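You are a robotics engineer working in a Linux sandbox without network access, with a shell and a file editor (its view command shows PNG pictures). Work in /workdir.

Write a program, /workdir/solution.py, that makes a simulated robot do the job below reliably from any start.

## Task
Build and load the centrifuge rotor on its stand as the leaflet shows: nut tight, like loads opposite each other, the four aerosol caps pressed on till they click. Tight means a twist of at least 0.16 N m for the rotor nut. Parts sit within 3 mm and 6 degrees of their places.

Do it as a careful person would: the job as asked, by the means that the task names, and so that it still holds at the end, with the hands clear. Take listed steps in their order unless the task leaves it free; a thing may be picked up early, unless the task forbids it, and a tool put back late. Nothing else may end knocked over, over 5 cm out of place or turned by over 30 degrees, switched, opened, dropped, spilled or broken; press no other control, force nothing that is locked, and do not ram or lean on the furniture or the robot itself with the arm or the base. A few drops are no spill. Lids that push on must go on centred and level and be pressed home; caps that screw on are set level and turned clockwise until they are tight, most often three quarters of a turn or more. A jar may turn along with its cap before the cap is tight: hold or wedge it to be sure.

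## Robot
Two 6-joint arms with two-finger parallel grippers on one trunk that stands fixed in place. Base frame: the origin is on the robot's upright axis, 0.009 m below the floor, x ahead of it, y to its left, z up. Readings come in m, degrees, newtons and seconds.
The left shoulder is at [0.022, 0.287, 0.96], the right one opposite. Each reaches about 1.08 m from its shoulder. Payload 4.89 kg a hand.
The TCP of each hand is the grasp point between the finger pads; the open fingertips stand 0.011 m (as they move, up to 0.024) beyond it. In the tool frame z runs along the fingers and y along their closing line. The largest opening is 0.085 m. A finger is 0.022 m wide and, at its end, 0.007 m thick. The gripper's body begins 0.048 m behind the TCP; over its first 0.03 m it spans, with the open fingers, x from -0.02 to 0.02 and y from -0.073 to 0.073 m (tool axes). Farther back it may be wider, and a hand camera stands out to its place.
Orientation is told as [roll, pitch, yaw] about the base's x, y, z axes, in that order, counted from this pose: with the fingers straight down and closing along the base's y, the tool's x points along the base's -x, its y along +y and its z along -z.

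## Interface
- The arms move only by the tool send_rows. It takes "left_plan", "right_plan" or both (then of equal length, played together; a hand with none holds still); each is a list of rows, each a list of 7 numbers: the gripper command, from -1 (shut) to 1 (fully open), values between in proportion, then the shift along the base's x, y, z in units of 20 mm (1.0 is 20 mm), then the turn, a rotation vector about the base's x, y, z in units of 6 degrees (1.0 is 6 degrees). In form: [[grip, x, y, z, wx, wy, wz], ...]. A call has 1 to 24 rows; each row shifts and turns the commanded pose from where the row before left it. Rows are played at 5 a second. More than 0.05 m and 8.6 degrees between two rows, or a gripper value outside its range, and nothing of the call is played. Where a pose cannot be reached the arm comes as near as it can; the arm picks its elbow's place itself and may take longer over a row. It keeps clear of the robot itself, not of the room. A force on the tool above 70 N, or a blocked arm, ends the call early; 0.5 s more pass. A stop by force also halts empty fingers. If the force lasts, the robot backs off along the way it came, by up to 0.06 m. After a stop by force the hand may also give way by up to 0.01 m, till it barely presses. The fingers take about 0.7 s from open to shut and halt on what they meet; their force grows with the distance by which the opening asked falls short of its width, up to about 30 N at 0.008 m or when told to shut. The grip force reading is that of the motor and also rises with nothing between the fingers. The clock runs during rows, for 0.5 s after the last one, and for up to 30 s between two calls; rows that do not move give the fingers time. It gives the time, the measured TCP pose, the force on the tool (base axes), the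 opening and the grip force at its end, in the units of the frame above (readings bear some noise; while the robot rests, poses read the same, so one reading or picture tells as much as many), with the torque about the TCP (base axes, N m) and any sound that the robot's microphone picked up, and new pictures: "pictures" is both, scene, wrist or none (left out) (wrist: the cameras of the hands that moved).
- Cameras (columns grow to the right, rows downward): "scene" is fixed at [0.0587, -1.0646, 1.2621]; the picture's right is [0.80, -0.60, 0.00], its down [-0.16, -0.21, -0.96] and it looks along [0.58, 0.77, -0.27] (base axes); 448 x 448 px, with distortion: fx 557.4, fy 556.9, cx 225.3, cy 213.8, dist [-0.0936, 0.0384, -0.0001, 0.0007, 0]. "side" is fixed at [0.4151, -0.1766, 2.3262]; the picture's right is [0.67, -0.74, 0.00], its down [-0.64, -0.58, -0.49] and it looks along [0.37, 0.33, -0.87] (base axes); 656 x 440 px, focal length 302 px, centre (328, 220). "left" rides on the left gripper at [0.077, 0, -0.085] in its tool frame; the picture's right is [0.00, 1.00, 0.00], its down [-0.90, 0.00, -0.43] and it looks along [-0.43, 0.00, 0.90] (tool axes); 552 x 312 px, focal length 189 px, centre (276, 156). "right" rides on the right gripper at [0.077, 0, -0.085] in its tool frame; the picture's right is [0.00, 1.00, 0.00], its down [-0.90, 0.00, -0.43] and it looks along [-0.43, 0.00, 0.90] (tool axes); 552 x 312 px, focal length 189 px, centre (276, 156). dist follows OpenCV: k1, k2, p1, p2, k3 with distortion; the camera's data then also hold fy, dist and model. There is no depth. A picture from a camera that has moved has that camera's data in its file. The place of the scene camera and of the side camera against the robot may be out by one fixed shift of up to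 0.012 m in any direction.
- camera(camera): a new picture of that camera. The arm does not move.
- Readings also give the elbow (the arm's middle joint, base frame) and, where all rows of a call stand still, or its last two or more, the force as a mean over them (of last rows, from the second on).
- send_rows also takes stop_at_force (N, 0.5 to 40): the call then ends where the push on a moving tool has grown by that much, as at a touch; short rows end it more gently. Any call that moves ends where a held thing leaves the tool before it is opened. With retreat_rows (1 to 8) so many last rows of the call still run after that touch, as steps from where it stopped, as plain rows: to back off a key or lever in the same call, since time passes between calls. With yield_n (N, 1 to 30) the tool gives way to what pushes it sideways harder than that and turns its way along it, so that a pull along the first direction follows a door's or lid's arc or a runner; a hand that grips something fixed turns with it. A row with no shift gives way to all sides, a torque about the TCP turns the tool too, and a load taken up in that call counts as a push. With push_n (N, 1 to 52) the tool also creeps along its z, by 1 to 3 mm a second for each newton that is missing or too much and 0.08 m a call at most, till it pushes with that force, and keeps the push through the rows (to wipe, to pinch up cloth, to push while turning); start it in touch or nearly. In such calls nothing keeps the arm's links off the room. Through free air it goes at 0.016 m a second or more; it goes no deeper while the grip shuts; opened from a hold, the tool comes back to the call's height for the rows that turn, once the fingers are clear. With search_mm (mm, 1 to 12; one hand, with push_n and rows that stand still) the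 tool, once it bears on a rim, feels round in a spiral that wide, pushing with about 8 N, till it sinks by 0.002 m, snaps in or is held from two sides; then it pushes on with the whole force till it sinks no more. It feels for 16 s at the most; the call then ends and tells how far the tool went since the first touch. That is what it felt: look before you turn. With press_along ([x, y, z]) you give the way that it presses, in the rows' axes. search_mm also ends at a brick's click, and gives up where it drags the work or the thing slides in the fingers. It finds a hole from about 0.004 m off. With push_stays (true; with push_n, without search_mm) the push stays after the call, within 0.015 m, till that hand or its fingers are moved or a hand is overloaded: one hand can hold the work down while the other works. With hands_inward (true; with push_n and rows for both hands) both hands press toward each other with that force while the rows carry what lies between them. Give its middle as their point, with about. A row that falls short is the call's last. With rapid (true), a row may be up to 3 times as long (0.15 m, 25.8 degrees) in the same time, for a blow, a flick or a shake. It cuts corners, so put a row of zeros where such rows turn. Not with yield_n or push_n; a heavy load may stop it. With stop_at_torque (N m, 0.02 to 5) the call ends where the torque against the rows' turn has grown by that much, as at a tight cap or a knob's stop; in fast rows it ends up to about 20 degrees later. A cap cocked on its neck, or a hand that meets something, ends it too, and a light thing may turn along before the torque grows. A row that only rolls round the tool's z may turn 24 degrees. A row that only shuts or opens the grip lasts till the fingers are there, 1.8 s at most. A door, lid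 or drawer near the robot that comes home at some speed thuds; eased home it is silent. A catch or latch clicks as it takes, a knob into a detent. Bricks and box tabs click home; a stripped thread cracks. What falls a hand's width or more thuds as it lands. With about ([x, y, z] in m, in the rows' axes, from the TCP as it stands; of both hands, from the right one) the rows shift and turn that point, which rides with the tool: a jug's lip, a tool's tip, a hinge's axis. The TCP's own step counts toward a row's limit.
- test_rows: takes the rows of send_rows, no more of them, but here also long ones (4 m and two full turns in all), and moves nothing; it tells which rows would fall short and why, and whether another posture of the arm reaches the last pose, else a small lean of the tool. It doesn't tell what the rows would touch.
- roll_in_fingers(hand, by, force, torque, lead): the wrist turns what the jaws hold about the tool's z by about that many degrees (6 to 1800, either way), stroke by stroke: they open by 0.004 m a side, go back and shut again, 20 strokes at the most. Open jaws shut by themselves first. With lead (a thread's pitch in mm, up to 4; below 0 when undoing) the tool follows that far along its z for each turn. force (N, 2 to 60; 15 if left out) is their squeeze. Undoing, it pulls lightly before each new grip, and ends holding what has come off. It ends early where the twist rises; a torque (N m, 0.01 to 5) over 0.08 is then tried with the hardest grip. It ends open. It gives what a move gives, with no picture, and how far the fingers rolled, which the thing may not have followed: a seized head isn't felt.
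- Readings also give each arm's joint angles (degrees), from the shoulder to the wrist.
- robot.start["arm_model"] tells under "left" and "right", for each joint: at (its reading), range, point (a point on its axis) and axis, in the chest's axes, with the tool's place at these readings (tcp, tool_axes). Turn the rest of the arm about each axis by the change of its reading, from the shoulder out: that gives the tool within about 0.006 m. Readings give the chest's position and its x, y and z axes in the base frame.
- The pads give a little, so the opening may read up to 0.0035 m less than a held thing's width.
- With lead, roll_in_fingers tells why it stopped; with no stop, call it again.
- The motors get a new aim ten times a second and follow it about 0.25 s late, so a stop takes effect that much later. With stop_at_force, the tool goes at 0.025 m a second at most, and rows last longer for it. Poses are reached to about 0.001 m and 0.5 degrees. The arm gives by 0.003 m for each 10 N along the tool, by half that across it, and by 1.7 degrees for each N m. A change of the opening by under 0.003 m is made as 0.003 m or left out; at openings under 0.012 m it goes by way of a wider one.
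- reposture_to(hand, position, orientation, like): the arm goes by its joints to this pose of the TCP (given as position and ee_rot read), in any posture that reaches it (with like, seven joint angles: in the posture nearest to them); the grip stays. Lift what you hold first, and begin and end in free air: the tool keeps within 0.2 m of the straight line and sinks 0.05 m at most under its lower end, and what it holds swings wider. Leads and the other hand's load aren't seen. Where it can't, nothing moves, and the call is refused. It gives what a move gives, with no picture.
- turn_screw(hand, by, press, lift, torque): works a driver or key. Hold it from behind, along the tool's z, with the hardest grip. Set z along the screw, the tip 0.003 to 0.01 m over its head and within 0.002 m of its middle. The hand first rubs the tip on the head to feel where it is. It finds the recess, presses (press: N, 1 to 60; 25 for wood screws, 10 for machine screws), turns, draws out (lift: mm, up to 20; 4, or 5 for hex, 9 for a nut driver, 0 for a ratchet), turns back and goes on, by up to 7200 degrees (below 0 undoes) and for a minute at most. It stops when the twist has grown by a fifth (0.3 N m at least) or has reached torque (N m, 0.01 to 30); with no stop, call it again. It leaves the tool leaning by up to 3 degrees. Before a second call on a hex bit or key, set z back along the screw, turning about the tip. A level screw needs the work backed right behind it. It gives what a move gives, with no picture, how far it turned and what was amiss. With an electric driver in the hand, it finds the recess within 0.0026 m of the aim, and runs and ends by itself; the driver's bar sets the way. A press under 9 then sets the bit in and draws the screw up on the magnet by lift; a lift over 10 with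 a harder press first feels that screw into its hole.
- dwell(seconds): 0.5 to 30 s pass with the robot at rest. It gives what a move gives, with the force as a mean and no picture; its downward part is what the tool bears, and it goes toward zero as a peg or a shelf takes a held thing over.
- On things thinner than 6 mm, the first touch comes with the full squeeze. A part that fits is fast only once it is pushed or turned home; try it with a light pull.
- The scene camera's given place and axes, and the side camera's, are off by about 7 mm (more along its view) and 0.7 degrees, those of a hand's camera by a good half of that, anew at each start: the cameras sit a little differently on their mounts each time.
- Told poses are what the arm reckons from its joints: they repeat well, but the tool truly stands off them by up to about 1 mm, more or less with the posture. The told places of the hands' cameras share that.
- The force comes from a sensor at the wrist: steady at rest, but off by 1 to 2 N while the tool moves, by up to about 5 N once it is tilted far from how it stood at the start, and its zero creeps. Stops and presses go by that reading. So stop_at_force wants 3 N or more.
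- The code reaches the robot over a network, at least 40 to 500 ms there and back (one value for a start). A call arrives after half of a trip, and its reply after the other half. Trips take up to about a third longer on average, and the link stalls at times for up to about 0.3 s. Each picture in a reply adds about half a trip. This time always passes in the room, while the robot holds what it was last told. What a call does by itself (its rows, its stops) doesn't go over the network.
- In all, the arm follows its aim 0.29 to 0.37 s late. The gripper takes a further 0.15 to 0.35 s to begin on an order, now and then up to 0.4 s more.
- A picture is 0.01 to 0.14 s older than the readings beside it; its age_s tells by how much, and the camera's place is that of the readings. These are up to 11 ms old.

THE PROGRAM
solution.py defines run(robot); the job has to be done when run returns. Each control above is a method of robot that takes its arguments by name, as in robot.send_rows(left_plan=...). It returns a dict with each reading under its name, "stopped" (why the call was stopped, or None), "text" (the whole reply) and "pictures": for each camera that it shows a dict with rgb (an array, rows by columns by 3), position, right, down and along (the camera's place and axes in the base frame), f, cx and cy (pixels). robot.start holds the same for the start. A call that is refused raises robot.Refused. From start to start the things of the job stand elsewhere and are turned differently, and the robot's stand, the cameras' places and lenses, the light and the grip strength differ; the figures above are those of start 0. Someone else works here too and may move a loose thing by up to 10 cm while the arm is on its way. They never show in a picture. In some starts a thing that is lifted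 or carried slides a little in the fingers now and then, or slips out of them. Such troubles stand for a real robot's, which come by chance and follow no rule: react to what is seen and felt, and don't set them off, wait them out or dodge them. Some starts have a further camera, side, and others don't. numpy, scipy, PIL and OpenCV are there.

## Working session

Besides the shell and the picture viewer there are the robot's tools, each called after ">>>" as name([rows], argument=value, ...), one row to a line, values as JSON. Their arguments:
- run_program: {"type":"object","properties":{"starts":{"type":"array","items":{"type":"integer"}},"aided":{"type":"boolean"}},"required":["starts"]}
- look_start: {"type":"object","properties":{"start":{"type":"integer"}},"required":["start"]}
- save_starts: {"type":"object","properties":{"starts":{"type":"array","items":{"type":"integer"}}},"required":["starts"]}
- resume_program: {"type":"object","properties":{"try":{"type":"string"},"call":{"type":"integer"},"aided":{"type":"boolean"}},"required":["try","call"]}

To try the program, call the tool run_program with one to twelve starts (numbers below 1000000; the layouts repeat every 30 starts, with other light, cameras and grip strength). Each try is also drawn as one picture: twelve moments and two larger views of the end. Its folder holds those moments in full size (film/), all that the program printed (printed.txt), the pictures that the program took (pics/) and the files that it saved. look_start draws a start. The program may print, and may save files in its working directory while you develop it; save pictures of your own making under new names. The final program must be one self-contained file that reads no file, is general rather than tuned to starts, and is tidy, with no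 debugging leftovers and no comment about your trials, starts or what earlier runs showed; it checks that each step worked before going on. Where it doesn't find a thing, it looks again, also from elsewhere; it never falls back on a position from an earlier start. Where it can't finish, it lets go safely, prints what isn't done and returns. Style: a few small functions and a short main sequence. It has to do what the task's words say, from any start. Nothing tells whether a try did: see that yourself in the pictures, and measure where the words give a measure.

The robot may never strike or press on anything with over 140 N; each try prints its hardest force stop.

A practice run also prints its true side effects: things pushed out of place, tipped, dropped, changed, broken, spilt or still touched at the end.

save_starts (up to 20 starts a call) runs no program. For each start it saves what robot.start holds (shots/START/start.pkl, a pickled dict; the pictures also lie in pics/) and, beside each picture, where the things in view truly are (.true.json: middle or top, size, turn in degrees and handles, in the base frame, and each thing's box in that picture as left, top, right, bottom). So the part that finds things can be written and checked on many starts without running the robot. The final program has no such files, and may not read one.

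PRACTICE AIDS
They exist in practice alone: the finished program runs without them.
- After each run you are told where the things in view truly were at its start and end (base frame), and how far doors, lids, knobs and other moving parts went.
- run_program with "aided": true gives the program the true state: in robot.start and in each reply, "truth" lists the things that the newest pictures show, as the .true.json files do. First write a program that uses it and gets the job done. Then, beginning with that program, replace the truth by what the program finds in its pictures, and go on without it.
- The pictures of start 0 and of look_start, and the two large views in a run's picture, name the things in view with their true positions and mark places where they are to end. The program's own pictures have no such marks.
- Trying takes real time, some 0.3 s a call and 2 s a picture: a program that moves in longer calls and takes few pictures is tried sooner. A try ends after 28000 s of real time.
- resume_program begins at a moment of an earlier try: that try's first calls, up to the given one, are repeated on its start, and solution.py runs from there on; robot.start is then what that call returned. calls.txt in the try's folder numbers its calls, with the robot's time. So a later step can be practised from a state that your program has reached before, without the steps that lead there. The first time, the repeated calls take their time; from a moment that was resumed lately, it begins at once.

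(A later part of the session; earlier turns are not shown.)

```bash
cd /workdir/dev && cat src/3_* src/4_* src/5_*
```

```text
# ---------------------------------------------------------------- pictures

class View:
    """A hand camera's picture, with its edge and colour maps."""

    def __init__(self, arm, picture):
        self.arm, self.rgb = arm, picture["rgb"]
        self.f, self.centre = picture["f"], np.array([picture["cx"], picture["cy"]]) - 0.5
        self.told = shift(picture["position"])
        self.told[:3, :3] = Rotation.from_matrix(np.c_[picture["right"], picture["down"], picture["along"]]).as_matrix()
        self.gripper, self.tool = gripper_shape(round(arm.opening / MM)), arm.told

    @property
    def T(self):
        return shift(-self.arm.origin) @ self.told @ self.arm.mount

    def carried_along(self):
        """The same picture as if taken from where the hand is now: true to what the hand holds."""
        view = copy(self)
        view.told, view.unblocked = self.arm.told @ inv(self.tool) @ self.told, np.ones(self.rgb.shape[:2], bool)
        return view

    def as_then(self, things):
        """The things, with the one in the hand where it was when the picture was taken."""
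        tool = shift(-self.arm.origin) @ self.tool
        return [Part(t.kind, tool @ t.local) if t.holder is self.arm else t for t in things]

    def project(self, points, T=np.eye(4)):
        q = apply(inv(self.T) @ T, points)
        return self.f * q[..., :2] / np.maximum(q[..., 2:], 1e-3) + self.centre

    def inside(self, uv):
        return ((uv > 3) & (uv < np.array(self.rgb.shape[1::-1]) - 4)).all(-1)

    def pixels(self, uv):
        uv = np.clip(uv + 0.5, 0, np.array(self.rgb.shape[1::-1]) - 1).astype(int)
        return uv[..., 1], uv[..., 0]

    def shows(self, points, things=()):
        """Which points are in the picture and hidden neither by the gripper nor by the things."""
        uv, eye = self.project(points), self.T[:3, 3]
        seen = self.inside(uv) & self.unblocked[self.pixels(uv)]
        for thing in things:
            back = inv(thing.T)
            seen[seen] = ~thing.shape.hides(apply(back, points[seen]), apply(back, eye))
        return seen

    def covered(self, things):
        """The pixels that the things take up."""
        mask = np.zeros(self.rgb.shape[:2], np.uint8)
        for thing in things:
            uv = self.project(thing.shape.points, thing.T)
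            if self.inside(uv).any() and abs(uv).max() < 3000:
                cv2.fillConvexPoly(mask, cv2.convexHull(np.round(uv).astype(np.int32)), 1)
        return cv2.dilate(mask, np.ones((5, 5))) > 0

    @cached_property
    def unblocked(self):
        rows, columns = self.rgb.shape[:2]
        vu = grid(np.arange(1, rows, 3), np.arange(1, columns, 3))
        camera = inv(self.tool) @ self.told @ self.arm.mount
        ends = apply(camera, np.c_[(vu[:, ::-1] - self.centre) / self.f, np.ones(len(vu))])
        hidden = self.gripper.hides(ends, camera[:3, 3]).reshape(len(range(1, rows, 3)), -1)
        return cv2.resize(hidden.astype(np.float32), (columns, rows)) < 0.2

    @cached_property
    def lab(self):
        return cv2.GaussianBlur(cv2.cvtColor(self.rgb.astype(np.float32) / 255, cv2.COLOR_RGB2Lab), (0, 0), 0.6)

    @cached_property
    def slopes(self):
        """For twelve directions, how clearly an edge runs across them at or next to each pixel."""
        gx, gy = (cv2.Sobel(self.lab, -1, *order, scale=1 / 8) for order in ((1, 0), (0, 1)))
        xx, xy, yy = (cv2.GaussianBlur(dot(a, b), (0, 0), 0.6) for a, b in ((gx, gx), (gx, gy), (gy, gy)))
        power, maps = xx + yy + 1e-6, []
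        strength = power / (power + 1.5 + 0.5 * cv2.GaussianBlur(power, (0, 0), 3))
        for t in np.arange(12) * np.pi / 12:
            c, s = float(np.cos(t)), float(np.sin(t))
            aligned = (c * c * xx + 2 * c * s * xy + s * s * yy) / power
            maps.append(cv2.GaussianBlur(255 * strength * cv2.pow(aligned, 6), (0, 0), 0.8).astype(np.uint8))
        return np.array(maps)

    @cached_property
    def tint(self):
        """Logarithm of each colour channel over that of the white bench."""
        image = np.log(cv2.GaussianBlur(self.rgb.astype(np.float32), (0, 0), 1) + 8)
        spots = grid(np.arange(0.62, 1.1, 0.012), np.arange(-0.45, 0.45, 0.012), [0])
        bench = image[self.pixels(self.project(spots[self.shows(spots)]))]
        bench = bench if len(bench) > 20 else image[::8, ::8].reshape(-1, 3)
        white = np.median(bench[bench.min(1) >= np.median(bench.min(1))], 0)
        self.arm.casts.append(white - white[1])
        return image - white[1] - np.median(self.arm.casts, 0)

    @cached_property
    def colours(self):
        r, g, b = self.tint.transpose(2, 0, 1)
        blue = ((b - r > 0.42) & (b - g > 0.24)).astype(np.uint8)
        for contour in cv2.findContours(blue, cv2.RETR_EXTERNAL, cv2.CHAIN_APPROX_SIMPLE)[0]:
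            cv2.fillConvexPoly(blue, cv2.convexHull(contour), 1)
        neutral = abs(b - r) < 0.22 - 0.1 * g
        glinting = cv2.morphologyEx(g, cv2.MORPH_GRADIENT, np.ones((9, 9))) > 0.3
        return {"red": (r - g > 0.45) & (g - b < 0.5 * (r - g)), "yellow": (g - b > 0.35) & (r - g < 0.4) & (r > g),
                "blue": blue > 0, "clear": (b - r > 0.12) & (b - r < 0.7) & (b - g > 0.04),
                "black": (g < -0.7) & (abs(g - r) < 0.25), "grey": neutral & (g < -0.14) & (g > -0.8),
                "metal": neutral * np.maximum(np.minimum(-g, 1) * (g < -0.14), 0.4 * glinting)}

    def nearest_edges(self, uv, normals, reach):
        """Offset along each normal to the likeliest edge, and how clear (0 to 1) that edge is."""
        s = np.arange(-np.ceil(reach) - 1.5, np.ceil(reach) + 1.6, 0.5)
        line = (uv[:, None] + s[:, None] * normals[:, None]).astype(np.float32)
        along = (normals[:, None, ::-1] * [1, -1]).astype(np.float32)
        profile = sum(cv2.remap(self.lab, line + k * along, None, cv2.INTER_CUBIC, borderMode=cv2.BORDER_REPLICATE)
                      for k in (-1, 0, 1)) / 3
        g, s = norm(profile[:, 2:] - profile[:, :-2], axis=2), s[2:-2]
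        peaks = g[:, 1:-1] * ((g[:, 1:-1] >= g[:, :-2]) & (g[:, 1:-1] > g[:, 2:]))
        i, k = np.arange(len(uv)), (np.sqrt(peaks) * np.exp(-(s / reach) ** 2)).argmax(1)
        a, b, c = g[i, k], g[i, k + 1], g[i, k + 2]
        offset = s[k] + np.clip((a - c) / (a - 2 * b + c - 1e-6), -1, 1) / 4
        return offset, peaks[i, k] ** 2 / (peaks[i, k] ** 2 + 4)


class Outline:
    """The edge samples of a part that a view should show."""

    def __init__(self, view, part, things=(), most=400):
        self.view, self.part = view, part
        shape, eye = part.shape, apply(inv(part.T), view.T[:3, 3])
        i = shape.facing(eye)[:most]
        i = i[~shape.hides(shape.points[i], eye)]
        opaque = [t for t in things if t is not part and t.kind is not CAP]
        seen = view.shows(apply(part.T, shape.points[i]), opaque)
        self.points, self.tangents = shape.points[i[seen]], shape.tangents[i[seen]]
        self.share = seen.sum() / max(len(seen), 1)
        self.weight = self.share / max(norm(eye - shape.centre), 0.2) ** 2
        self.slack = max(1, 0.13 / norm(eye - self.points, axis=1).min(initial=1))

    def trace(self):
        """Places in the picture and the normals there."""
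        uv, ahead = self.view.project(np.array([self.points, self.points + 1e-4 * self.tangents]), self.part.T)
        return uv, unit(ahead - uv)[:, ::-1] * [1, -1]

    def likeness(self, offsets):
        """How well it lies on edges after each of these shifts, in the picture or in space."""
        uv, normals = self.trace()
        bins = np.round(np.arctan2(normals[:, 1], normals[:, 0]) * 12 / np.pi).astype(int) % 12
        if offsets.shape[1] == 2:
            moved = uv + offsets[:, None]
        else:
            moved = self.view.project(apply(self.part.T, self.points) + offsets[:, None])
        return self.view.slopes[(bins, *self.view.pixels(moved))].mean(1) / 255

    def match(self, reach):
        """Pairs the samples with edges; over a long reach, by sliding the whole outline."""
        uv, self.normals = self.trace()
        if reach > 6:
            offsets = grid(*[np.arange(-reach, reach + 1)] * 2)
            scores = self.likeness(offsets) * (1 - 0.1 * dot(offsets, offsets) / reach ** 2)
            self.targets, self.clarity = uv + offsets[scores.argmax()], np.full(len(uv), scores.max() ** 2)
        else:
            offset, self.clarity = self.view.nearest_edges(uv, self.normals, reach)
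            self.targets = uv + offset[:, None] * self.normals

    def misses(self):
        return dot(self.view.project(self.points, self.part.T) - self.targets, self.normals)

    def support(self):
        """The share of it that lies right on an edge."""
        self.match(1.5 * self.slack)
        return np.mean(self.clarity * (abs(self.misses()) < 0.8 * self.slack))


def outlines(views, parts, things=(), most=400):
    every = (Outline(view, part, things, most) for view in views for part in parts
             if view.inside(view.project(part.shape.points[:40], part.T)).sum() > 4)
    return [o for o in every if o.share > 0.15 and len(o.points) > 8]


def fit(lines, place, spread, reaches):
    """Adjusts the numbers that place() takes, each zero give or take its spread, till the outlines lie on edges."""
    spread = np.asarray(spread, float)
    x, free = np.zeros(len(spread)), np.eye(len(spread))[spread > 0]

    def misses(x):
        place(x * spread)
        return np.concatenate([o.misses() for o in lines])

    for reach in reaches if lines else ():
        for o in lines:
            o.match(reach)
        trust = np.concatenate([o.clarity * min(1, 80 * o.share / len(o.points)) for o in lines])
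        r, step = misses(x), np.zeros(len(free))
        J = np.array([misses(x + 1e-3 * e) - r for e in free]).T / 1e-3
        for width in np.array([2, 1.4, 1, 1, 1]) * 0.3 * reach:
            w = trust / (1 + ((r + J @ step) / width) ** 2) ** 2
            step = -np.linalg.solve(J.T @ (J * w[:, None]) + np.eye(len(free)), J.T @ (w * r) + free @ x)
        x = x + step @ free
        place(x * spread)


def refine(part, lines, frame, spread, reaches=(4, 3, 2, 1.5)):
    """Fits a part's pose; the spread is for shifts along and turns about the axes of the frame."""
    before = inv(frame) @ part.T

    def place(x):
        part.T = frame @ nudge(x) @ before

    fit(lines, place, spread, reaches)


def support(lines):
    return np.average([o.support() for o in lines], weights=[o.weight for o in lines]) if lines else 0.0


# ---------------------------------------------------------------- finding the parts

SLIDING, TUMBLING = (0.01, 0.01, 0, 0, 0, 0.2), (0.01, 0.01, 0.01, 0.2, 0.2, 0.2)
BENCH_X, BENCH_Y = np.arange(0.5, 1.18, 0.005), np.arange(-0.65, 0.7, 0.005)
FOUND, SURE = 0.42, 0.6


def colour_share(views, kind, T, things=()):
    """How much of the part's painted piece shows its colour."""
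    points, hits = apply(T, kind.paint), []
    for view in views:
        hits.extend(view.colours[kind.colour][view.pixels(view.project(points[view.shows(points, things)]))])
    return np.count_nonzero(hits) / max(len(hits), 1)


def colour_spots(views, kind, rest, count, things=(), heights=(0,)):
    """Places over the bench, other than the things', at which the views agree on the kind's colour."""
    alike = [t for t in things if kind.colour in (t.kind.colour, "grey", "metal")]
    paint = apply(rest, kind.paint)
    cells = grid(BENCH_X, BENCH_Y, np.add.outer(heights, [paint[:, 2].min(), paint[:, 2].max()]).ravel())
    votes, voters = np.zeros(len(cells)), np.full(len(cells), 0.3)
    for view in views:
        weight = view.shows(cells) * np.minimum(1, 0.12 / dot(cells - view.T[:3, 3], cells - view.T[:3, 3]))
        pixels = view.pixels(view.project(cells))
        free = ~view.covered(alike)[pixels]
        votes += weight * free * view.colours[kind.colour][pixels]
        voters += weight * np.where(free, 1, 0.4)
    share = (votes / voters).reshape(len(BENCH_X), len(BENCH_Y), -1, 2).prod(3)
    size = max(1.0, np.ptp(paint[:, :2], axis=0).mean() / 0.015)
    score = np.atleast_3d(cv2.GaussianBlur(share, (0, 0), size) - 0.8 * cv2.GaussianBlur(share, (0, 0), size + 3))
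    spots = []
    while len(spots) < count and score.max() > 0.03:
        i, j, k = np.unravel_index(score.argmax(), score.shape)
        spots.append(np.array([BENCH_X[i], BENCH_Y[j], paint[:, 2].mean() + heights[k]]))
        distance = np.hypot(BENCH_X[:, None] - BENCH_X[i], BENCH_Y - BENCH_Y[j])
        score *= np.interp(distance / kind.span, [1.3, 1.4, 3], [0, 0.6, 1])[..., None]
    return spots


def turned_poses(kind, rest, spot):
    """The part in each of its distinct turns about the upright, with its painted piece at the spot."""
    standing = abs(rest[2, 2]) > 0.9
    span = (360 / kind.folds if kind.folds else 1) if standing else 180 if kind is CAP else 360
    centred = shift(-apply(rest, kind.paint).mean(0) * [1, 1, 0]) @ rest
    step = 4 if kind is CROSS or kind in TUBES else 10
    return [shift(spot * [1, 1, 0]) @ turn(Z, yaw) @ centred for yaw in np.arange(0, span, step)]


def best_views(views, spot, things, count):
    probes = spot + grid([-0.02, 0.02], [-0.02, 0.02], [-0.005, 0.02])
    worth = [view.shows(probes, things).mean() ** 2 / norm(view.T[:3, 3] - spot) for view in views]
    return [views[i] for i in np.argsort(worth)[::-1][:count] if worth[i] > 0.3 * max(worth)]


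def match_at(views, kind, poses, things):
    """The part as it fits the pictures best when slid a little from one of the poses, and a score for it."""
    spot = apply(poses[0], kind.paint).mean(0)
    views = best_views(views, spot, things, 4)
    moves = grid(*[np.arange(-kind.span, kind.span, 0.002)] * 2, [0])
    best, part = 0.0, Part(kind, poses[0])
    for T in poses:
        lines = outlines(views[:3], [Part(kind, T)], most=400 if kind is CROSS else 90)
        scores = sum(o.share * o.likeness(o.view.project(spot + moves) - o.view.project(spot)) for o in lines)
        scores = scores / (0.3 + sum(o.share for o in lines))
        if np.max(scores) > best:
            best, part.T = scores.max(), shift(moves[scores.argmax()]) @ T
    refine(part, outlines(views, [part], things), shift(part.middle), SLIDING, (7, 4, 3, 2, 1.5))
    return presence(views, part, things), part


def rough_matches(views, kind, poses):
    """Parts in the poses, the likeliest first, by views that needn't quite agree on their place."""
    offsets = grid(*[np.arange(-12, 13, 1.5)] * 2)
    views = best_views(views, apply(poses[0], kind.paint).mean(0), (), 4)
    return sorted((Part(kind, T) for T in poses), key=lambda part: -sum(
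        o.share * o.likeness(offsets).max() for o in outlines(views, [part], most=400 if kind is CROSS else 90)))


def match_tumbled(views, kind, spot, things):
    """As match_at, for a part that may lean on or lie on top of other things."""
    turns = Rotation.random(2000, 0).as_rotvec()
    poses = [nudge([*spot, *spin]) @ shift(-kind.paint.mean(0)) for spin in turns]
    views, parts = best_views(views, spot, things, 4), rough_matches(views, kind, poses)
    for count, reaches in ((40, (14, 6, 5, 4)), (15, (5, 4, 3)), (5, (3, 2, 1.5))):
        for part in parts[:count]:
            refine(part, outlines(views, [part], things), shift(part.middle), TUMBLING, reaches)
        parts = sorted(parts[:count], key=lambda part: -presence(views, part, things))
    above_bench = apply(parts[0].T, kind.shape.points)[:, 2].min() > -0.003
    return presence(views, parts[0], things) * above_bench, parts[0]


def presence(views, part, things):
    """How surely (0 to 1) the views show the part at its place."""
    others = [t for t in things if t is not part]
    return support(outlines(views, [part], others)) * min(1, 1.4 * colour_share(views, part.kind, part.T, others))


def credibility(views, part):
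    """From 0 to 1: how well the views see a place; clutter looks like anything from afar or from one side."""
    weights = sorted(o.weight for o in outlines(views, [part]))
    return min(1, 0.5 + sum(weights[-4:-1]) / 30)


def mouth_evidence(view, part, things):
    """From -1 to 1: how clearly the view shows a cap or an adapter open at the end where it should be.

    A cap's open end shows one blue wall less than its closed one. An adapter's shows dark bores.
    """
    sight = view.T[:3, 3] - part.middle
    slant, others = unit(sight) @ part.T[:3, 2], [t for t in things if t is not part]
    face = grid(np.linspace(-0.011, 0.011, 7), np.linspace(-0.018, 0.018, 11), [0])
    near, far = (apply(part.T, face + part.kind.height * Z * top) for top in (slant > 0, slant < 0))
    if part.kind is CAP:
        blueness, free = view.tint[..., 2] - view.tint[..., 0], ~view.covered(others)
        ends = [view.pixels(view.project(end[view.shows(end)])) for end in (near, far)]
        near, far = (np.log(np.maximum(blueness[end][free[end]], 0.03)) for end in ends)
        if not 0.42 < abs(slant) < 0.88 or min(len(near), len(far)) < 30:
            return 0
        top_near = (np.median(near) - np.median(far) + 0.33) / 0.6
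    else:
        if abs(slant) < 0.42 or view.shows(near, others).mean() < 0.9:
            return 0
        light = view.tint[..., 0][view.pixels(view.project(near))].reshape(7, 11)
        top_near = ((light[0] + light[6]) / 2 - light[3]).max() / 0.15 - 1
    return np.clip(top_near, -1, 1) * np.sign(slant) * min(1, 0.15 / dot(sight, sight))


def flip(part):
    part.T = part.T @ shift(part.kind.height * Z) @ turn(Y, 180)


def calibrate(arms, views, parts, reaches):
    """Fits the cameras' mounts and the bench's height, along with the parts that show them."""
    mounts, origins, poses = [a.mount for a in arms], [a.origin for a in arms], [p.T for p in parts]

    def place(x):
        for arm, mount, origin, change in zip(arms, mounts, origins, x[1:19].reshape(2, 9)):
            arm.mount, arm.origin = mount @ nudge(change), origin + change[6:] + x[0] * Z
        for part, T, (dx, dy, yaw) in zip(parts, poses, x[19:].reshape(-1, 3)):
            part.T = T @ nudge([dx, dy, 0, 0, 0, yaw])

    lines = [o for o in outlines(views, parts, parts, most=250) if o.share > 0.5 and o.weight > 3]
    spread = [0.01] + 2 * (3 * [0.005] + 3 * [0.01] + 3 * [2e-4]) + len(parts) * [0.01, 0.01, 0.1]
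    fit(lines, place, spread, reaches)
    return support(lines)


# ---------------------------------------------------------------- the arms

DOWN = turn(Y, 180)
FINGER_PLAY, WIDE = 0.011, 0.085
UPPER_ARM, FOREARM, WRIST_ASIDE, WRIST_LINK, HAND = 0.425, 0.392, 0.134, 0.1, 0.242
LOWEST, HIGHEST = np.array([-80, -40, 14, -50, 22, -170]), np.array([80, 100, 150, 260, 158, 170])


class Trouble(Exception):
    """A step didn't work."""


class Arm:
    def __init__(self, robot, name):
        self.robot, self.name = robot, name
        self.mirror = np.array([1, 1 if name == "left" else -1, 1])
        self.foot = np.add(robot.start["arm_model"][name]["point"][0], robot.start["chest position"])
        self.mount, self.origin, self.casts = np.eye(4), np.array([0, 0, 0.74]), []
        self.heard, self.gripped = "", 0
        self.read(robot.start)
        self.aim, self.arrivals, self.wanted = self.told, 1, self.opening

    def read(self, reply):
        self.stopped, self.heard = reply["stopped"], self.heard + reply.get("heard", "")
        self.opening, self.squeeze = reply[self.name + "_opening"], reply[self.name + "_grasp_force"]
        self.force, self.moment = np.array(reply[self.name + "_force"]), np.array(reply[self.name + "_moment"])
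        self.told = shift(reply[self.name + "_position"])
        self.told[:3, :3] = Rotation.from_euler("xyz", reply[self.name + "_ee_rot"], degrees=True).as_matrix()
        self.told = self.told @ DOWN

    @property
    def T(self):
        return shift(-self.origin) @ self.told

    @property
    def shoulder(self):
        return self.foot - self.origin

    @np.errstate(invalid="ignore")
    def joints(self, poses):
        """Joint angles for tool poses, elbow up; NaN where out of reach."""
        x, z = poses[:, :3, 0] * self.mirror, poses[:, :3, 2] * self.mirror
        wrist = (poses[:, :3, 3] - self.shoulder) * self.mirror - HAND * z
        heading = np.arctan2(wrist[:, 1], wrist[:, 0]) + np.arcsin(WRIST_ASIDE / norm(wrist[:, :2], axis=1))
        out = np.c_[np.cos(heading), np.sin(heading), 0 * heading]
        across = np.cross(Z, out)
        link = unit(np.cross(z, across))
        far, high = dot(wrist - WRIST_LINK * link, out), (wrist - WRIST_LINK * link)[:, 2]
        elbow = np.arccos((far ** 2 + high ** 2 - UPPER_ARM ** 2 - FOREARM ** 2) / (2 * UPPER_ARM * FOREARM))
        lean = np.arctan2(far, high) - np.arctan2(FOREARM * np.sin(elbow), UPPER_ARM + FOREARM * np.cos(elbow))
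        pitch = lean + elbow + np.arctan2(link[:, 2], dot(link, out))
        roll = np.arctan2(dot(np.cross(link, x), z), -dot(link, x))
        q = np.degrees(np.c_[-heading, lean, elbow, pitch, np.arccos(-dot(z, across)), roll])
        q[~((q > LOWEST) & (q < HIGHEST)).all(1)] = np.nan
        return q

    def reaches(self, poses):
        return ~np.isnan(self.joints(np.reshape(poses, (-1, 4, 4)))[:, 0])

    def links(self, q):
        """Tool poses for joint angles, and for each some points along the wrist and forearm."""
        swing, lean, elbow, pitch, yaw, roll = np.radians(q).T[..., None]
        out, across = np.cos(swing) * X - np.sin(swing) * Y, np.sin(swing) * X + np.cos(swing) * Y

        def towards(angle):
            return np.sin(angle) * out + np.cos(angle) * Z

        link, forearm = towards(lean + elbow - pitch + np.pi / 2), towards(lean + elbow)
        corner = UPPER_ARM * towards(lean) + FOREARM * forearm - WRIST_ASIDE * across
        z = -np.cos(yaw) * across + np.sin(yaw) * np.cross(across, link)
        x = -np.cos(roll) * link + np.sin(roll) * np.cross(z, link)
        points = [corner + d * link for d in (-0.025, 0.04)] + [corner + d * across for d in (0.06, 0.15)]
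        points += [corner + 0.127 * across - d * forearm for d in (0, 0.07, 0.14, 0.21)]
        poses = np.tile(np.eye(4), (len(q), 1, 1))
        x, z = x * self.mirror, z * self.mirror
        tcp = (corner + WRIST_LINK * link) * self.mirror + HAND * z + self.shoulder
        poses[:, :3] = np.stack([x, np.cross(z, x), z, tcp], 2)
        return poses, np.stack(points, 1) * self.mirror + self.shoulder

    def send(self, steps, **options):
        """Plays steps (shift, turn in degrees) and keeps track of the commanded pose. True if all were played."""
        grip = min(1, self.wanted / 0.0425 - 1)
        rows = [[float(v) for v in (grip, *(move / 0.02), *(spin / 6))] for move, spin in steps]
        try:
            self.read(self.robot.send_rows(**{self.name + "_plan": rows}, **options))
        except self.robot.Refused as refusal:
            raise Trouble(f"a move was refused: {refusal}") from refusal
        for move, spin in steps:
            self.move_aim(move, spin)
        move, spin = gap(self.aim, self.told)
        astray = self.stopped or "push_n" in options or norm(move) > 0.003
        self.arrivals = 0 if astray else min(self.arrivals + 1, 5)
        self.move_aim(move / max(self.arrivals, 1), spin / max(self.arrivals, 1))
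        if self.opening < 0.7 * self.gripped or self.gripped and "left the tool" in (self.stopped or ""):
            self.gripped = 0
            raise Trouble("the part slipped out of the fingers")
        return not self.stopped

    def move_aim(self, move, spin):
        place = self.aim[:3, 3]
        self.aim = nudge([*(place + move), *np.radians(spin)]) @ shift(-place) @ self.aim

    def follow(self, poses, pace=0.04, **options):
        """Goes through the poses in straight lines. False if something stopped the arm."""
        steps, last = [], shift(-self.origin) @ self.aim
        for pose in poses:
            move, spin = gap(last, pose)
            count = int(max(norm(move) / pace, norm(spin) / 8.4)) + 1
            steps, last = steps + count * [(move / count, spin / count)], pose
        return all(self.send(steps[i:i + 24], **options) for i in range(0, len(steps), 24))

    def stay(self, rows=1, **options):
        return self.send(rows * [(np.zeros(3), np.zeros(3))], **options)

    def push(self, force, rows=3, **options):
        """Bears straight down with this force."""
        self.stay(rows, push_n=float(np.clip(force, 1, 52)), press_along=[0, 0, -1], **options)

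    def grip(self, width, more=0):
        self.wanted = 0
        self.stay()
        if not -0.0045 < self.opening - width < 0.0045 + more:
            raise Trouble("the fingers didn't close on the part")
        self.gripped = width

    def let_go(self):
        self.gripped, self.wanted = 0, max(self.opening, 0.005) + FINGER_PLAY
        self.stay()

    def look(self):
        reply = self.robot.camera(camera=self.name)
        self.heard += reply.get("heard", "")
        return View(self, reply["pictures"][self.name])
```

```bash
cd /workdir/dev && cat src/6_* src/7_*
```

```text
# ---------------------------------------------------------------- planning

HOVER, STRAIGHT, SKEWS, WIDER_PER_DEGREE = 0.085, (0,), (0, 12, -12, 24, -24), 0.0007
Grasp = namedtuple("Grasp", "T width tilt")
Move = namedtuple("Move", "cost arm part grasp start skew goal final")


def raised(T, height):
    return shift(height * Z) @ T


@lru_cache(None)
def hand_balls(opening):
    """Centres (tool frame) and radii of balls that enclose the hand, with a margin."""
    tip, half = fingertip(opening) / MM, opening / 2 / MM
    one_side = [(grid([-11, -4, 4, 11], [half, half + 7.5], tip - np.array([0, 6, 12, 20, 30])), 0.8),
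                (grid([-7, 7], [half + 10], tip - np.array([22, 32])), 6),
                (grid([-12, 0, 12], [half + 7, half + 18], [tip - 45]), 10),
                (grid([-12, 12], [half / 2 + 10, half / 2 + 26, half / 2 + 39], [tip / 2 - 52]), 12),
                (grid([-15, 15], np.arange(6, 70, 12), [-53]), 7),
                (grid([-11, 11], [8, 25, 42, 58], [-66, -80]), 12)]
    body = [(grid([0], [0], [-108, -140, -175]), 44), (grid([0], [0], [-215, -262]), 56),
            (grid([82], [0], [-96]), 27), (grid([-42], [0], [-96]), 24)]
    groups = body + one_side + [(centres * [1, -1, 1], radius) for centres, radius in one_side]
    return np.concatenate([c for c, _ in groups]) * MM, np.concatenate([np.full(len(c), r) for c, r in groups]) * MM


def room_around(centres, radii, things):
    """For rows of balls, how far (up to 3 cm) each row stays from the bench and the things."""
    room = np.minimum(centres[..., 2] - radii, 0.03)
    for thing in things:
        offset = centres - thing.middle
        near = dot(offset, offset) < (thing.shape.radius + radii + 0.03) ** 2
        if near.any():
            distance = thing.distance(centres[near]) - np.broadcast_to(radii, near.shape)[near]
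            room[near] = np.minimum(room[near], distance)
    return room.min(1)


def clearance(arm, poses, opening, things, held=None):
    """For each tool pose, how clear arm, hand and load are; -1 where out of reach."""
    q, room = arm.joints(poses), np.full(len(poses), -1.0)
    centres, radii = hand_balls(round(opening, 4))
    if held:
        load = apply(held.local, held.shape.points[:120])
        centres, radii = np.r_[centres, load], np.r_[radii, np.zeros(len(load))]
    reached = np.flatnonzero(~np.isnan(q[:, 0]))
    for i in (reached[k:k + 100] for k in range(0, len(reached), 100)):
        wrist = arm.links(q[i])[1]
        room[i] = room_around(np.concatenate([apply_each(poses[i], centres), wrist], 1),
                              np.r_[radii, np.full(wrist.shape[1], 0.06)], things)
    return room


@lru_cache(None)
def grasps(kind):
    """Tool poses in the part's frame, at its top, middle and foot and with every lean about the closing line."""
    found = []
    yaws = range(0, 90, 15) if kind is CROSS else (0, 90) if kind.folds else (0,)
    for yaw, tilt in product(yaws, range(-170, 181, 10)):
        width = kind.widths[int(yaw == 0)]
        corner = 0.011 * (abs(np.cos(np.radians(tilt))) + abs(np.sin(np.radians(tilt))))
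        holds = [(kind.height - kind.depth + corner, 0)] if abs(tilt) <= 70 else []
        if kind is not CROSS and abs(tilt) >= 40 and tilt % 20 == 0:
            holds += [(kind.height - 0.011 if kind in (BUCKET, *TUBES) else kind.height / 2, 0.005)]
        for height, back in holds:
            T = shift(height * Z) @ turn(Z, yaw) @ turn(Y, -tilt) @ DOWN
            found.append(Grasp(T @ shift((0.011 - back - fingertip(width)) * Z), width, tilt))
    return found


def symmetries(kind):
    return np.array([turn(Z, angle) for angle in range(0, 360, 360 // (kind.folds or 24))])


def hold_costs(arms, kind, every, poses, things, play=FINGER_PLAY):
    """For each pose of a part, arm and grasp: how awkward it is, and under which of the part's symmetries."""
    tools = np.array(poses)[:, None, None] @ symmetries(kind) @ np.array([g.T for g in every])[:, None]
    widths = np.broadcast_to(np.array([g.width for g in every])[:, None], tools.shape[:3])
    lean = np.degrees(np.arccos(np.clip(-tools[..., 2, 2], -1, 1)))
    level = (lean < 62) & (abs(tools[..., 2, 1]) < 0.3)
    costs = np.full((len(arms), *lean.shape), np.inf)
    for (cost, arm), width in product(zip(costs, arms), {g.width for g in every}):
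        able = level & (widths == width)
        able[able] = arm.reaches(raised(tools[able], HOVER))
        room, q = clearance(arm, tools[able], min(width + play, WIDE), things), arm.joints(tools[able])
        strain = (lean[able] / 50) ** 2 + (q[:, 5] / 170) ** 6 + (16 / q[:, 2]) ** 2 + abs(q[:, 5]) / 600
        cost[able] = np.where(room > 0, strain + 0.001 / (abs(room) + 0.001), np.inf)
    return costs.min(3).transpose(1, 0, 2), costs.argmin(3).transpose(1, 0, 2)


def spun(part, degrees):
    """The part's pose after a turn on the spot."""
    return shift(part.middle) @ turn(Z, degrees) @ shift(-part.middle) @ part.T


def pick_costs(arms, part, things, skews):
    """As hold_costs for a part where it is, with the skew between it and the closing fingers."""
    skews = np.array(skews if part.kind.folds == 2 else STRAIGHT)
    costs, turns = zip(*(hold_costs(arms, part.kind, grasps(part.kind), [spun(part, skew)], things,
                                    FINGER_PLAY + WIDER_PER_DEGREE * abs(skew)) for skew in skews))
    costs = np.concatenate(costs) + np.sqrt(abs(skews))[:, None, None]
    return costs.min(0), np.choose(costs.argmin(0), np.concatenate(turns)), skews[costs.argmin(0)]


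def can_pick(bench, part, things, skews=SKEWS):
    return np.isfinite(pick_costs(bench.arms, part, [t for t in things if t is not part], skews)[0]).any()


def free_spots(bench, kind, things):
    """Roomy places among those the parts came from, handy for one arm, the other, and both."""
    cells = grid(BENCH_X[::3], BENCH_Y[::3], [0.01])
    cells = cells[[cv2.pointPolygonTest(bench.area, (x, y), True) > 0.01 for x, y, _ in cells]]
    room = np.min([t.distance(cells) for t in things], 0)
    fits = room > kind.shape.radius + 0.008
    cells, room = cells[fits], np.minimum(room[fits], 0.11)
    stretch = [np.maximum(norm((cells - arm.shoulder)[:, :2], axis=1) - 0.78, 0) for arm in bench.arms]
    aside = 0.1 * norm(cells - bench.stand.middle, axis=1)
    best = {np.argmax(room - s - aside) for s in (*stretch, sum(stretch))} if len(cells) else ()
    return [cells[i] * [1, 1, 0] for i in best]


def resting_places(bench, kind, things):
    """Poses in which a part can be set down for a while."""
    return [shift(spot) @ turn(Z, yaw) @ rest for spot in free_spots(bench, kind, things)
            for rest in kind.rests[int(kind in TUBES):]
            for yaw in range(0, 360 if abs(rest[2, 2]) < 0.5 else 360 // (kind.folds or 360), 30)]


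def plan_move(bench, part, goals, stops=(), skews=STRAIGHT):
    """The first move that gets a part to one of the goals, a low one if it can: straight there, or to a stop."""
    kind, things, poses = part.kind, bench.others(part), [*goals, *stops]
    if part.holder:
        arms, every = [part.holder], [Grasp(inv(part.local), part.holder.opening, 0)]
        first = first_turns = skews = np.zeros((1, 1), int)
    else:
        arms, every = bench.arms, grasps(kind)
        first, first_turns, skews = pick_costs(arms, part, things, skews)
    costs, turns = hold_costs(arms, kind, every, poses, things)
    flat = costs.reshape(len(poses), -1)
    legs = np.array([(row + flat).min(1) for row in flat]) + 3
    onward = np.r_[[400 * (goal[2, 3] - goals[0][2, 3]) for goal in goals], np.full(len(stops), np.inf)]
    for _ in range(3):
        onward = np.minimum(onward, (legs + onward).min(1))
    total = 3 + first + costs + onward[:, None, None]
    stop, a, g = np.unravel_index(total.argmin(), total.shape)
    start, end = part.T @ symmetries(kind)[first_turns[a, g]], poses[stop] @ symmetries(kind)[turns[stop, a, g]]
    return Move(total.min(), arms[a], part, every[g], start, skews[a, g], end, stop < len(goals))


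def best_move(bench, parts, seat):
    """The first move that gets one of the parts into the seat, without a stop unless that is awkward."""
    goals = [raised(seat.T, seat.kind.short + more) for more in ((0, 0.007) if seat.kind.short else (0,))]
    moves = [plan_move(bench, part, goals) for part in parts]
    if min(move.cost for move in moves) > 7:
        moves = [plan_move(bench, part, goals, resting_places(bench, part.kind, bench.others(part))) for part in parts]
    move = min(moves, key=FIRST)
    if np.isinf(move.cost):
        raise Trouble(f"no grasp gets a {seat.kind.name} to its place")
    note("plan", move.part.kind.name, move.cost, move.arm.name, (round(move.grasp[1] * 1000), move.grasp[2], int(move.skew)), move.start[:3, 3], move.goal[:3, 3], move.final)  #DEV
    return move


def lifted(arm, T, height):
    """The pose raised to a height, and drawn in as far as the arm needs to reach it."""
    inward = unit((arm.shoulder - T[:3, 3]) * [1, 1, 0])
    tries = np.array([shift(d * inward) @ raised(T, max(height - T[2, 3], 0)) for d in np.arange(0, 0.2, 0.004)])
    return tries[arm.reaches(tries).argmax()]


def sweep(arm, A, B):
    """Poses from A to B with the joints turning evenly, one for each row."""
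    qa, qb = arm.joints(np.array([A, B]))
    fine = arm.links(np.linspace(qa, qb, 9))[0]
    size = max(max(norm(move) / 0.038, norm(spin) / 8) for move, spin in map(gap, fine, fine[1:]))
    return arm.links(np.linspace(qa, qb, int(np.ceil(8 * size - 0.02)) + 1))[0][1:]


def route(arm, start, goal, opening, things, held=None):
    """The lowest way from start to goal that keeps well clear of the things."""
    start, end = lifted(arm, start, 0), lifted(arm, goal, 0)
    if not arm.reaches([start, end]).all():
        raise Trouble("a pose is out of reach")
    ends = clearance(arm, np.array([start, end]), opening, things, held)
    best, shortfall = None, 0.012
    for height in np.arange(min(start[2, 3], end[2, 3]), 0.42, 0.03):
        corners = [start, lifted(arm, start, height), lifted(arm, end, height), end]
        if arm.reaches(corners).all():
            way = np.concatenate([[start]] + [sweep(arm, A, B) for A, B in zip(corners, corners[1:])])
            q = arm.joints(way)
            dense = arm.links(np.concatenate([q[:-1] + t * np.diff(q, axis=0) for t in (0.33, 0.67)] + [q]))[0]
            wanted = np.min([room + 0.15 * norm(dense[:, :3, 3] - T[:3, 3], axis=1) - 0.002
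                             for room, T in zip(ends, (start, end))] + [np.full(len(dense), 0.018)], 0)
            room = clearance(arm, dense, opening, things, held)
            missing = (wanted - room).max() if room.min() > min(0, ends.min() - 0.001) else np.inf
            if missing < shortfall:
                best, shortfall = [*way[1:-1], goal], missing
            if shortfall <= 0:
                break
    if best is None:
        raise Trouble("there is no clear way for the arm")
    return best


def camera_pose(point, distance, elevation, azimuth, row=110):
    """The tool pose from which its camera sees the point in the given row of the picture."""
    slant = 25.5 + np.degrees(np.arctan((row - 156) / 189))
    sight = shift(point) @ turn(Z, azimuth) @ turn(Y, elevation - 90) @ shift(distance * Z)
    return sight @ turn(Y, slant) @ DOWN @ shift([-0.077, 0, 0.085])


# ---------------------------------------------------------------- keeping track of the bench

# x, y (mirrored for the right hand), distance, elevation and azimuth of the looks over the bench
SURVEY = [(0.72, 0.35, 0.36, 88, 0), (0.80, 0.25, 0.32, 62, 70), (0.95, 0.38, 0.36, 60, 0),
          (0.92, 0.22, 0.36, 55, -50), (0.80, 0.18, 0.32, 80, -110), (0.95, 0.08, 0.36, 58, -20),
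          (0.72, 0.05, 0.34, 88, -15)]
SECOND_SURVEY = [(0.70, 0.50, 0.32, 85, 10), (0.86, 0.50, 0.32, 72, 10), (1.06, 0.52, 0.36, 52, 5),
                 (1.05, 0.28, 0.36, 52, -10), (1.0, 0.04, 0.36, 52, -22), (0.82, 0.1, 0.33, 75, -15),
                 (0.68, 0.22, 0.32, 85, -10)]


class Bench:
    """The arms and all that is known about the things on the bench."""

    def __init__(self, robot):
        self.arms = [Arm(robot, "left"), Arm(robot, "right")]
        self.things, self.stand, self.area = [], None, None
        self.upset = []

    def others(self, *parts):
        return [t for t in self.things if t not in parts]

    def forget(self, part):
        self.things = self.others(part)
        self.upset.append(part.middle)

    def missing(self):
        return Counter(STOCK) - Counter(t.kind for t in self.things)

    def has_room_for(self, part):
        """Whether a part could be there: near where the parts were laid out, and not inside another."""
        inner = apply(part.T, part.kind.paint)
        near = self.area is None or cv2.pointPolygonTest(self.area, part.middle[:2], True) > -0.12
        return near and all(t.kind is RACK or np.mean(t.distance(inner) < 0) < 0.2 for t in self.things)

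    def loose(self, kind=None):
        return [t for t in self.things if t.holder is None and t.kind.depth and kind in (None, t.kind)]

    def carried_by(self, holder):
        return [p for t in self.things if t.holder is holder for p in (t, *self.carried_by(t))]

    def load_of(self, arm):
        """The opening that the hand needs room for, the things to keep clear of and the part in the hand."""
        held = next(iter(self.carried_by(arm)), None)
        return max(arm.opening, arm.wanted), self.others(held), held


def travel(bench, arm, goal, first=()):
    """Takes the hand, by way of the first poses, over everything to the goal; the other hand makes room."""
    for other in bench.arms:
        if other is not arm:
            park(bench, other)
    fly(bench, arm, goal, first)


def fly(bench, arm, goal, first=()):
    way = route(arm, first[-1] if first else arm.T, goal, *bench.load_of(arm))
    if not arm.follow([*first, *way]):
        raise Trouble(f"the {arm.name} arm was stopped on its way: {arm.stopped}")


def park(bench, arm):
    home = shift(np.array([0.48, 0.52, 0.33]) * arm.mirror) @ DOWN
    if norm(gap(arm.T, home)[0]) > 0.01:
        fly(bench, arm, home)


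def peek(bench, arm, poses, first=()):
    """A picture from one of the poses, or from as little above them as is clear."""
    tries = np.array([lifted(arm, T, T[2, 3] + rise) for rise in np.arange(0, 0.16, 0.01) for T in poses])
    travel(bench, arm, tries[(clearance(arm, tries, *bench.load_of(arm)) > 0.008).argmax()], first)
    return arm.look()


def look_around(bench, arm, looks):
    arm.wanted = WIDE
    return [peek(bench, arm, [camera_pose([x, y, 0.02] * arm.mirror, distance, elevation, azimuth * arm.mirror[1])])
            for x, y, distance, elevation, azimuth in looks]


def look_at(bench, point, distance, elevation, aside=0):
    """A picture of the point by the nearer hand, from as close to the given direction as it can get."""
    arm = min(bench.arms, key=lambda a: norm(point - a.shoulder) + 0.2 * norm(point - a.T[:3, 3]))
    dx, dy, _ = point - arm.shoulder
    changes = sorted(product((0, 0.03, 0.06, 0.1, 0.15, 0.25), (0, 10, -10, -20, -30), (0, 20, -20, 40, -40)),
                     key=lambda c: c[0] / 0.003 + abs(c[1]) + abs(c[2]) / 2)
    poses = np.array([camera_pose(point, distance + d, elevation + e, np.degrees(np.arctan2(dy, dx)) + aside + a, 95)
                      for d, e, a in changes])
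    clear = clearance(arm, poses, WIDE, bench.things) > 0.015
    if not clear.any():
        raise Trouble("no hand can get a look at a place")
    arm.wanted = WIDE
    travel(bench, arm, poses[clear.argmax()])
    return arm.look()


def find(bench, views, kind, tries, anyhow):
    """Adds the missing parts of this kind that the views show."""
    def accept(least):
        for score, part in sorted(matches, key=FIRST, reverse=True):
            if score > least and kind in bench.missing() and bench.has_room_for(part):
                if not anyhow or score * credibility(views, part) > least:
                    bench.things.append(part)
                    found.append(part)
                    if anyhow: note("found", kind.name, float(score), float(credibility(views, part)), part.middle, part.T[2, :3])  #DEV

    def worth_trying(spot):
        return spot is not None and kind in bench.missing() and all(part.distance(spot) > 0.005 for part in found)

    found, matches = [], []
    rests = kind.rests[:2 + anyhow if kind is CAP else 1 + 3 * anyhow]
    for spots in zip_longest(*(colour_spots(views, kind, rest, tries, bench.things) for rest in rests)):
        matches += [match_at(views, kind, turned_poses(kind, rest, spot), bench.things)
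                    for rest, spot in zip(rests, spots) if worth_trying(spot)]
        accept(SURE)
    if anyhow and kind in bench.missing() and kind.depth:
        for spot in colour_spots(views, kind, rests[:2][-1], 4, bench.things, np.arange(0, 0.11, 0.012)):
            if worth_trying(spot):
                matches.append(match_tumbled(views, kind, spot, bench.things))
                note("tumbled", kind.name, spot, float(matches[-1][0]), matches[-1][1].middle)  #DEV
                accept(SURE)
    accept(FOUND + 0.06 * anyhow)


def take_stock(bench, views, anyhow=False):
    """Adds the missing parts that the views show, lying as they are laid out or anyhow."""
    for tries in (12,) if anyhow else (8, 20):
        for kind in bench.missing():
            find(bench, views, kind, tries, anyhow)
    weigh_mouths(bench, views)


def weigh_mouths(bench, views):
    """Adds up what the views show of the open ends of caps and adapters. Gives those that are still in doubt."""
    doubtful = [part for part in bench.loose() if part.kind in (CAP, *ADAPTERS) and part.mouth_seen < 0.7]
    for part in doubtful:
        evidence = part.mouth_seen + sum(mouth_evidence(view, part, bench.things) for view in views)
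        part.mouth_seen = abs(evidence)
        if views and part.mouth_seen < 1.5: note("mouth", part.kind.name, part.middle, float(evidence))  #DEV
        if evidence < 0:
            flip(part)
    return [part for part in doubtful if part.mouth_seen < 0.7]


def find_mouths(bench):
    """Looks along each cap and adapter till it is plain which end is open."""
    for part in weigh_mouths(bench, []):
        for aside in sorted(range(-70, 71, 35), key=lambda a: -abs(turn(Z, a)[:, 0] @ part.T[:, 2])):
            if part in weigh_mouths(bench, []):
                weigh_mouths(bench, [look_at(bench, part.middle, 0.2, 50, aside)])


def first_stock(bench, views):
    """Calibrates the cameras on the plainest parts, finds the parts and calibrates again on them."""
    plain = (STAND, CROSS, *ADAPTERS)
    marks = [rough_matches(views, kind, turned_poses(kind, kind.upright, spot))[0] for kind in plain
             for spot in colour_spots(views, kind, kind.upright, STOCK[kind])]
    for reaches in ((14, 14), (8, 4, 3), (3, 2)):
        calibrate(bench.arms, views, marks, reaches)
    for view in views:
        del view.unblocked
    bench.things = []
    take_stock(bench, views)
    quality = calibrate(bench.arms, views, [t for t in bench.things if t.kind in plain], (3, 2, 1.5))
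    note("calibrated", quality, *[x for a in bench.arms for x in (a.mount[:3, 3], a.origin)], [k.name for k in bench.missing()])  #DEV
    return quality > SURE


def seek(bench):
    """Looks all over the bench for the missing parts."""
    for looks, arm in product((SECOND_SURVEY, SURVEY), bench.arms):
        if bench.missing():
            take_stock(bench, look_around(bench, arm, looks), anyhow=True)
    find_mouths(bench)


def rack_under(tubes):
    feet = np.array([tube.T[:3, 3] for tube in tubes]) * [1, 1, 0]
    dx, dy, _ = np.linalg.svd(feet - feet.mean(0))[2][0]
    return Part(RACK, shift(feet.mean(0)) @ turn(Z, np.degrees(np.arctan2(dy, dx))))


def survey(bench):
    """Finds the stand and the parts."""
    for looks in (SURVEY, SECOND_SURVEY):
        if first_stock(bench, [view for arm in bench.arms for view in look_around(bench, arm, looks)]):
            break
    seek(bench)
    if STAND in bench.missing() or sum(bench.missing().values()) > 2:
        raise Trouble("not found: " + ", ".join(kind.name for kind in bench.missing()))
    bench.stand = next(t for t in bench.things if t.kind is STAND)
    bench.area = cv2.convexHull(np.array([t.middle[:2] for t in bench.things], np.float32))
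    bench.things.append(rack_under([t for t in bench.things if t.kind in TUBES and t.T[2, 2] > 0.9]))
    find_drive(bench)


def find_drive(bench):
    """Reads from close by how the square drive on the stand is turned."""
    stand = bench.stand
    views = [look_at(bench, stand.middle, 0.14, 45, aside) for aside in (30, -30)]
    refine(stand, outlines(views, [stand], bench.things, most=1500), stand.T, (0.002, 0.002, 0, 0, 0, 0))
    drives = [Part(DRIVE, stand.T @ turn(Z, yaw)) for yaw in range(0, 90, 3)]
    for drive in drives:
        refine(drive, outlines(views, [drive]), drive.T, (3e-4, 3e-4, 3e-4, 0, 0, 0.1), (2, 1.5, 1.5))
    votes = sum(np.exp(support(outlines(views, [drive])) / 0.06) * complex(*drive.T[:2, 0]) ** 4 for drive in drives)
    stand.T = shift(stand.T[:3, 3]) @ turn(Z, np.angle(votes, deg=True) / 4)
    snap("drive", views, [stand], stand.T[:3, 3], np.degrees(np.arctan2(stand.T[1, 0], stand.T[0, 0])) % 90)  #DEV


def check_bench(bench, views):
    """Follows up or forgets the loose parts that the views should show well but don't. True if none has moved."""
    before = {part: part.middle for part in bench.loose()}
    for part in before:
        plain = [o.view for o in outlines(views, [part], bench.things) if o.share > 0.7 and o.weight > 9]
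        there = presence(plain, part, bench.things) if plain else 1
        if there < FOUND:
            score, seen = match_at(plain, part.kind, [spun(part, a) for a in range(-30, 31, 5)], bench.others(part))
            snap("doubt", plain[:1], [part, seen], part.kind.name, there, score, part.middle, seen.middle)  #DEV
            if score > max(there + 0.2, 0.5):
                part.T = seen.T
            elif there < 0.25 and (score < 0.3 or norm(seen.middle - part.middle) > 0.005):
                bench.forget(part)
    return all(part in bench.things and norm(part.middle - middle) < 0.002 for part, middle in before.items())
```

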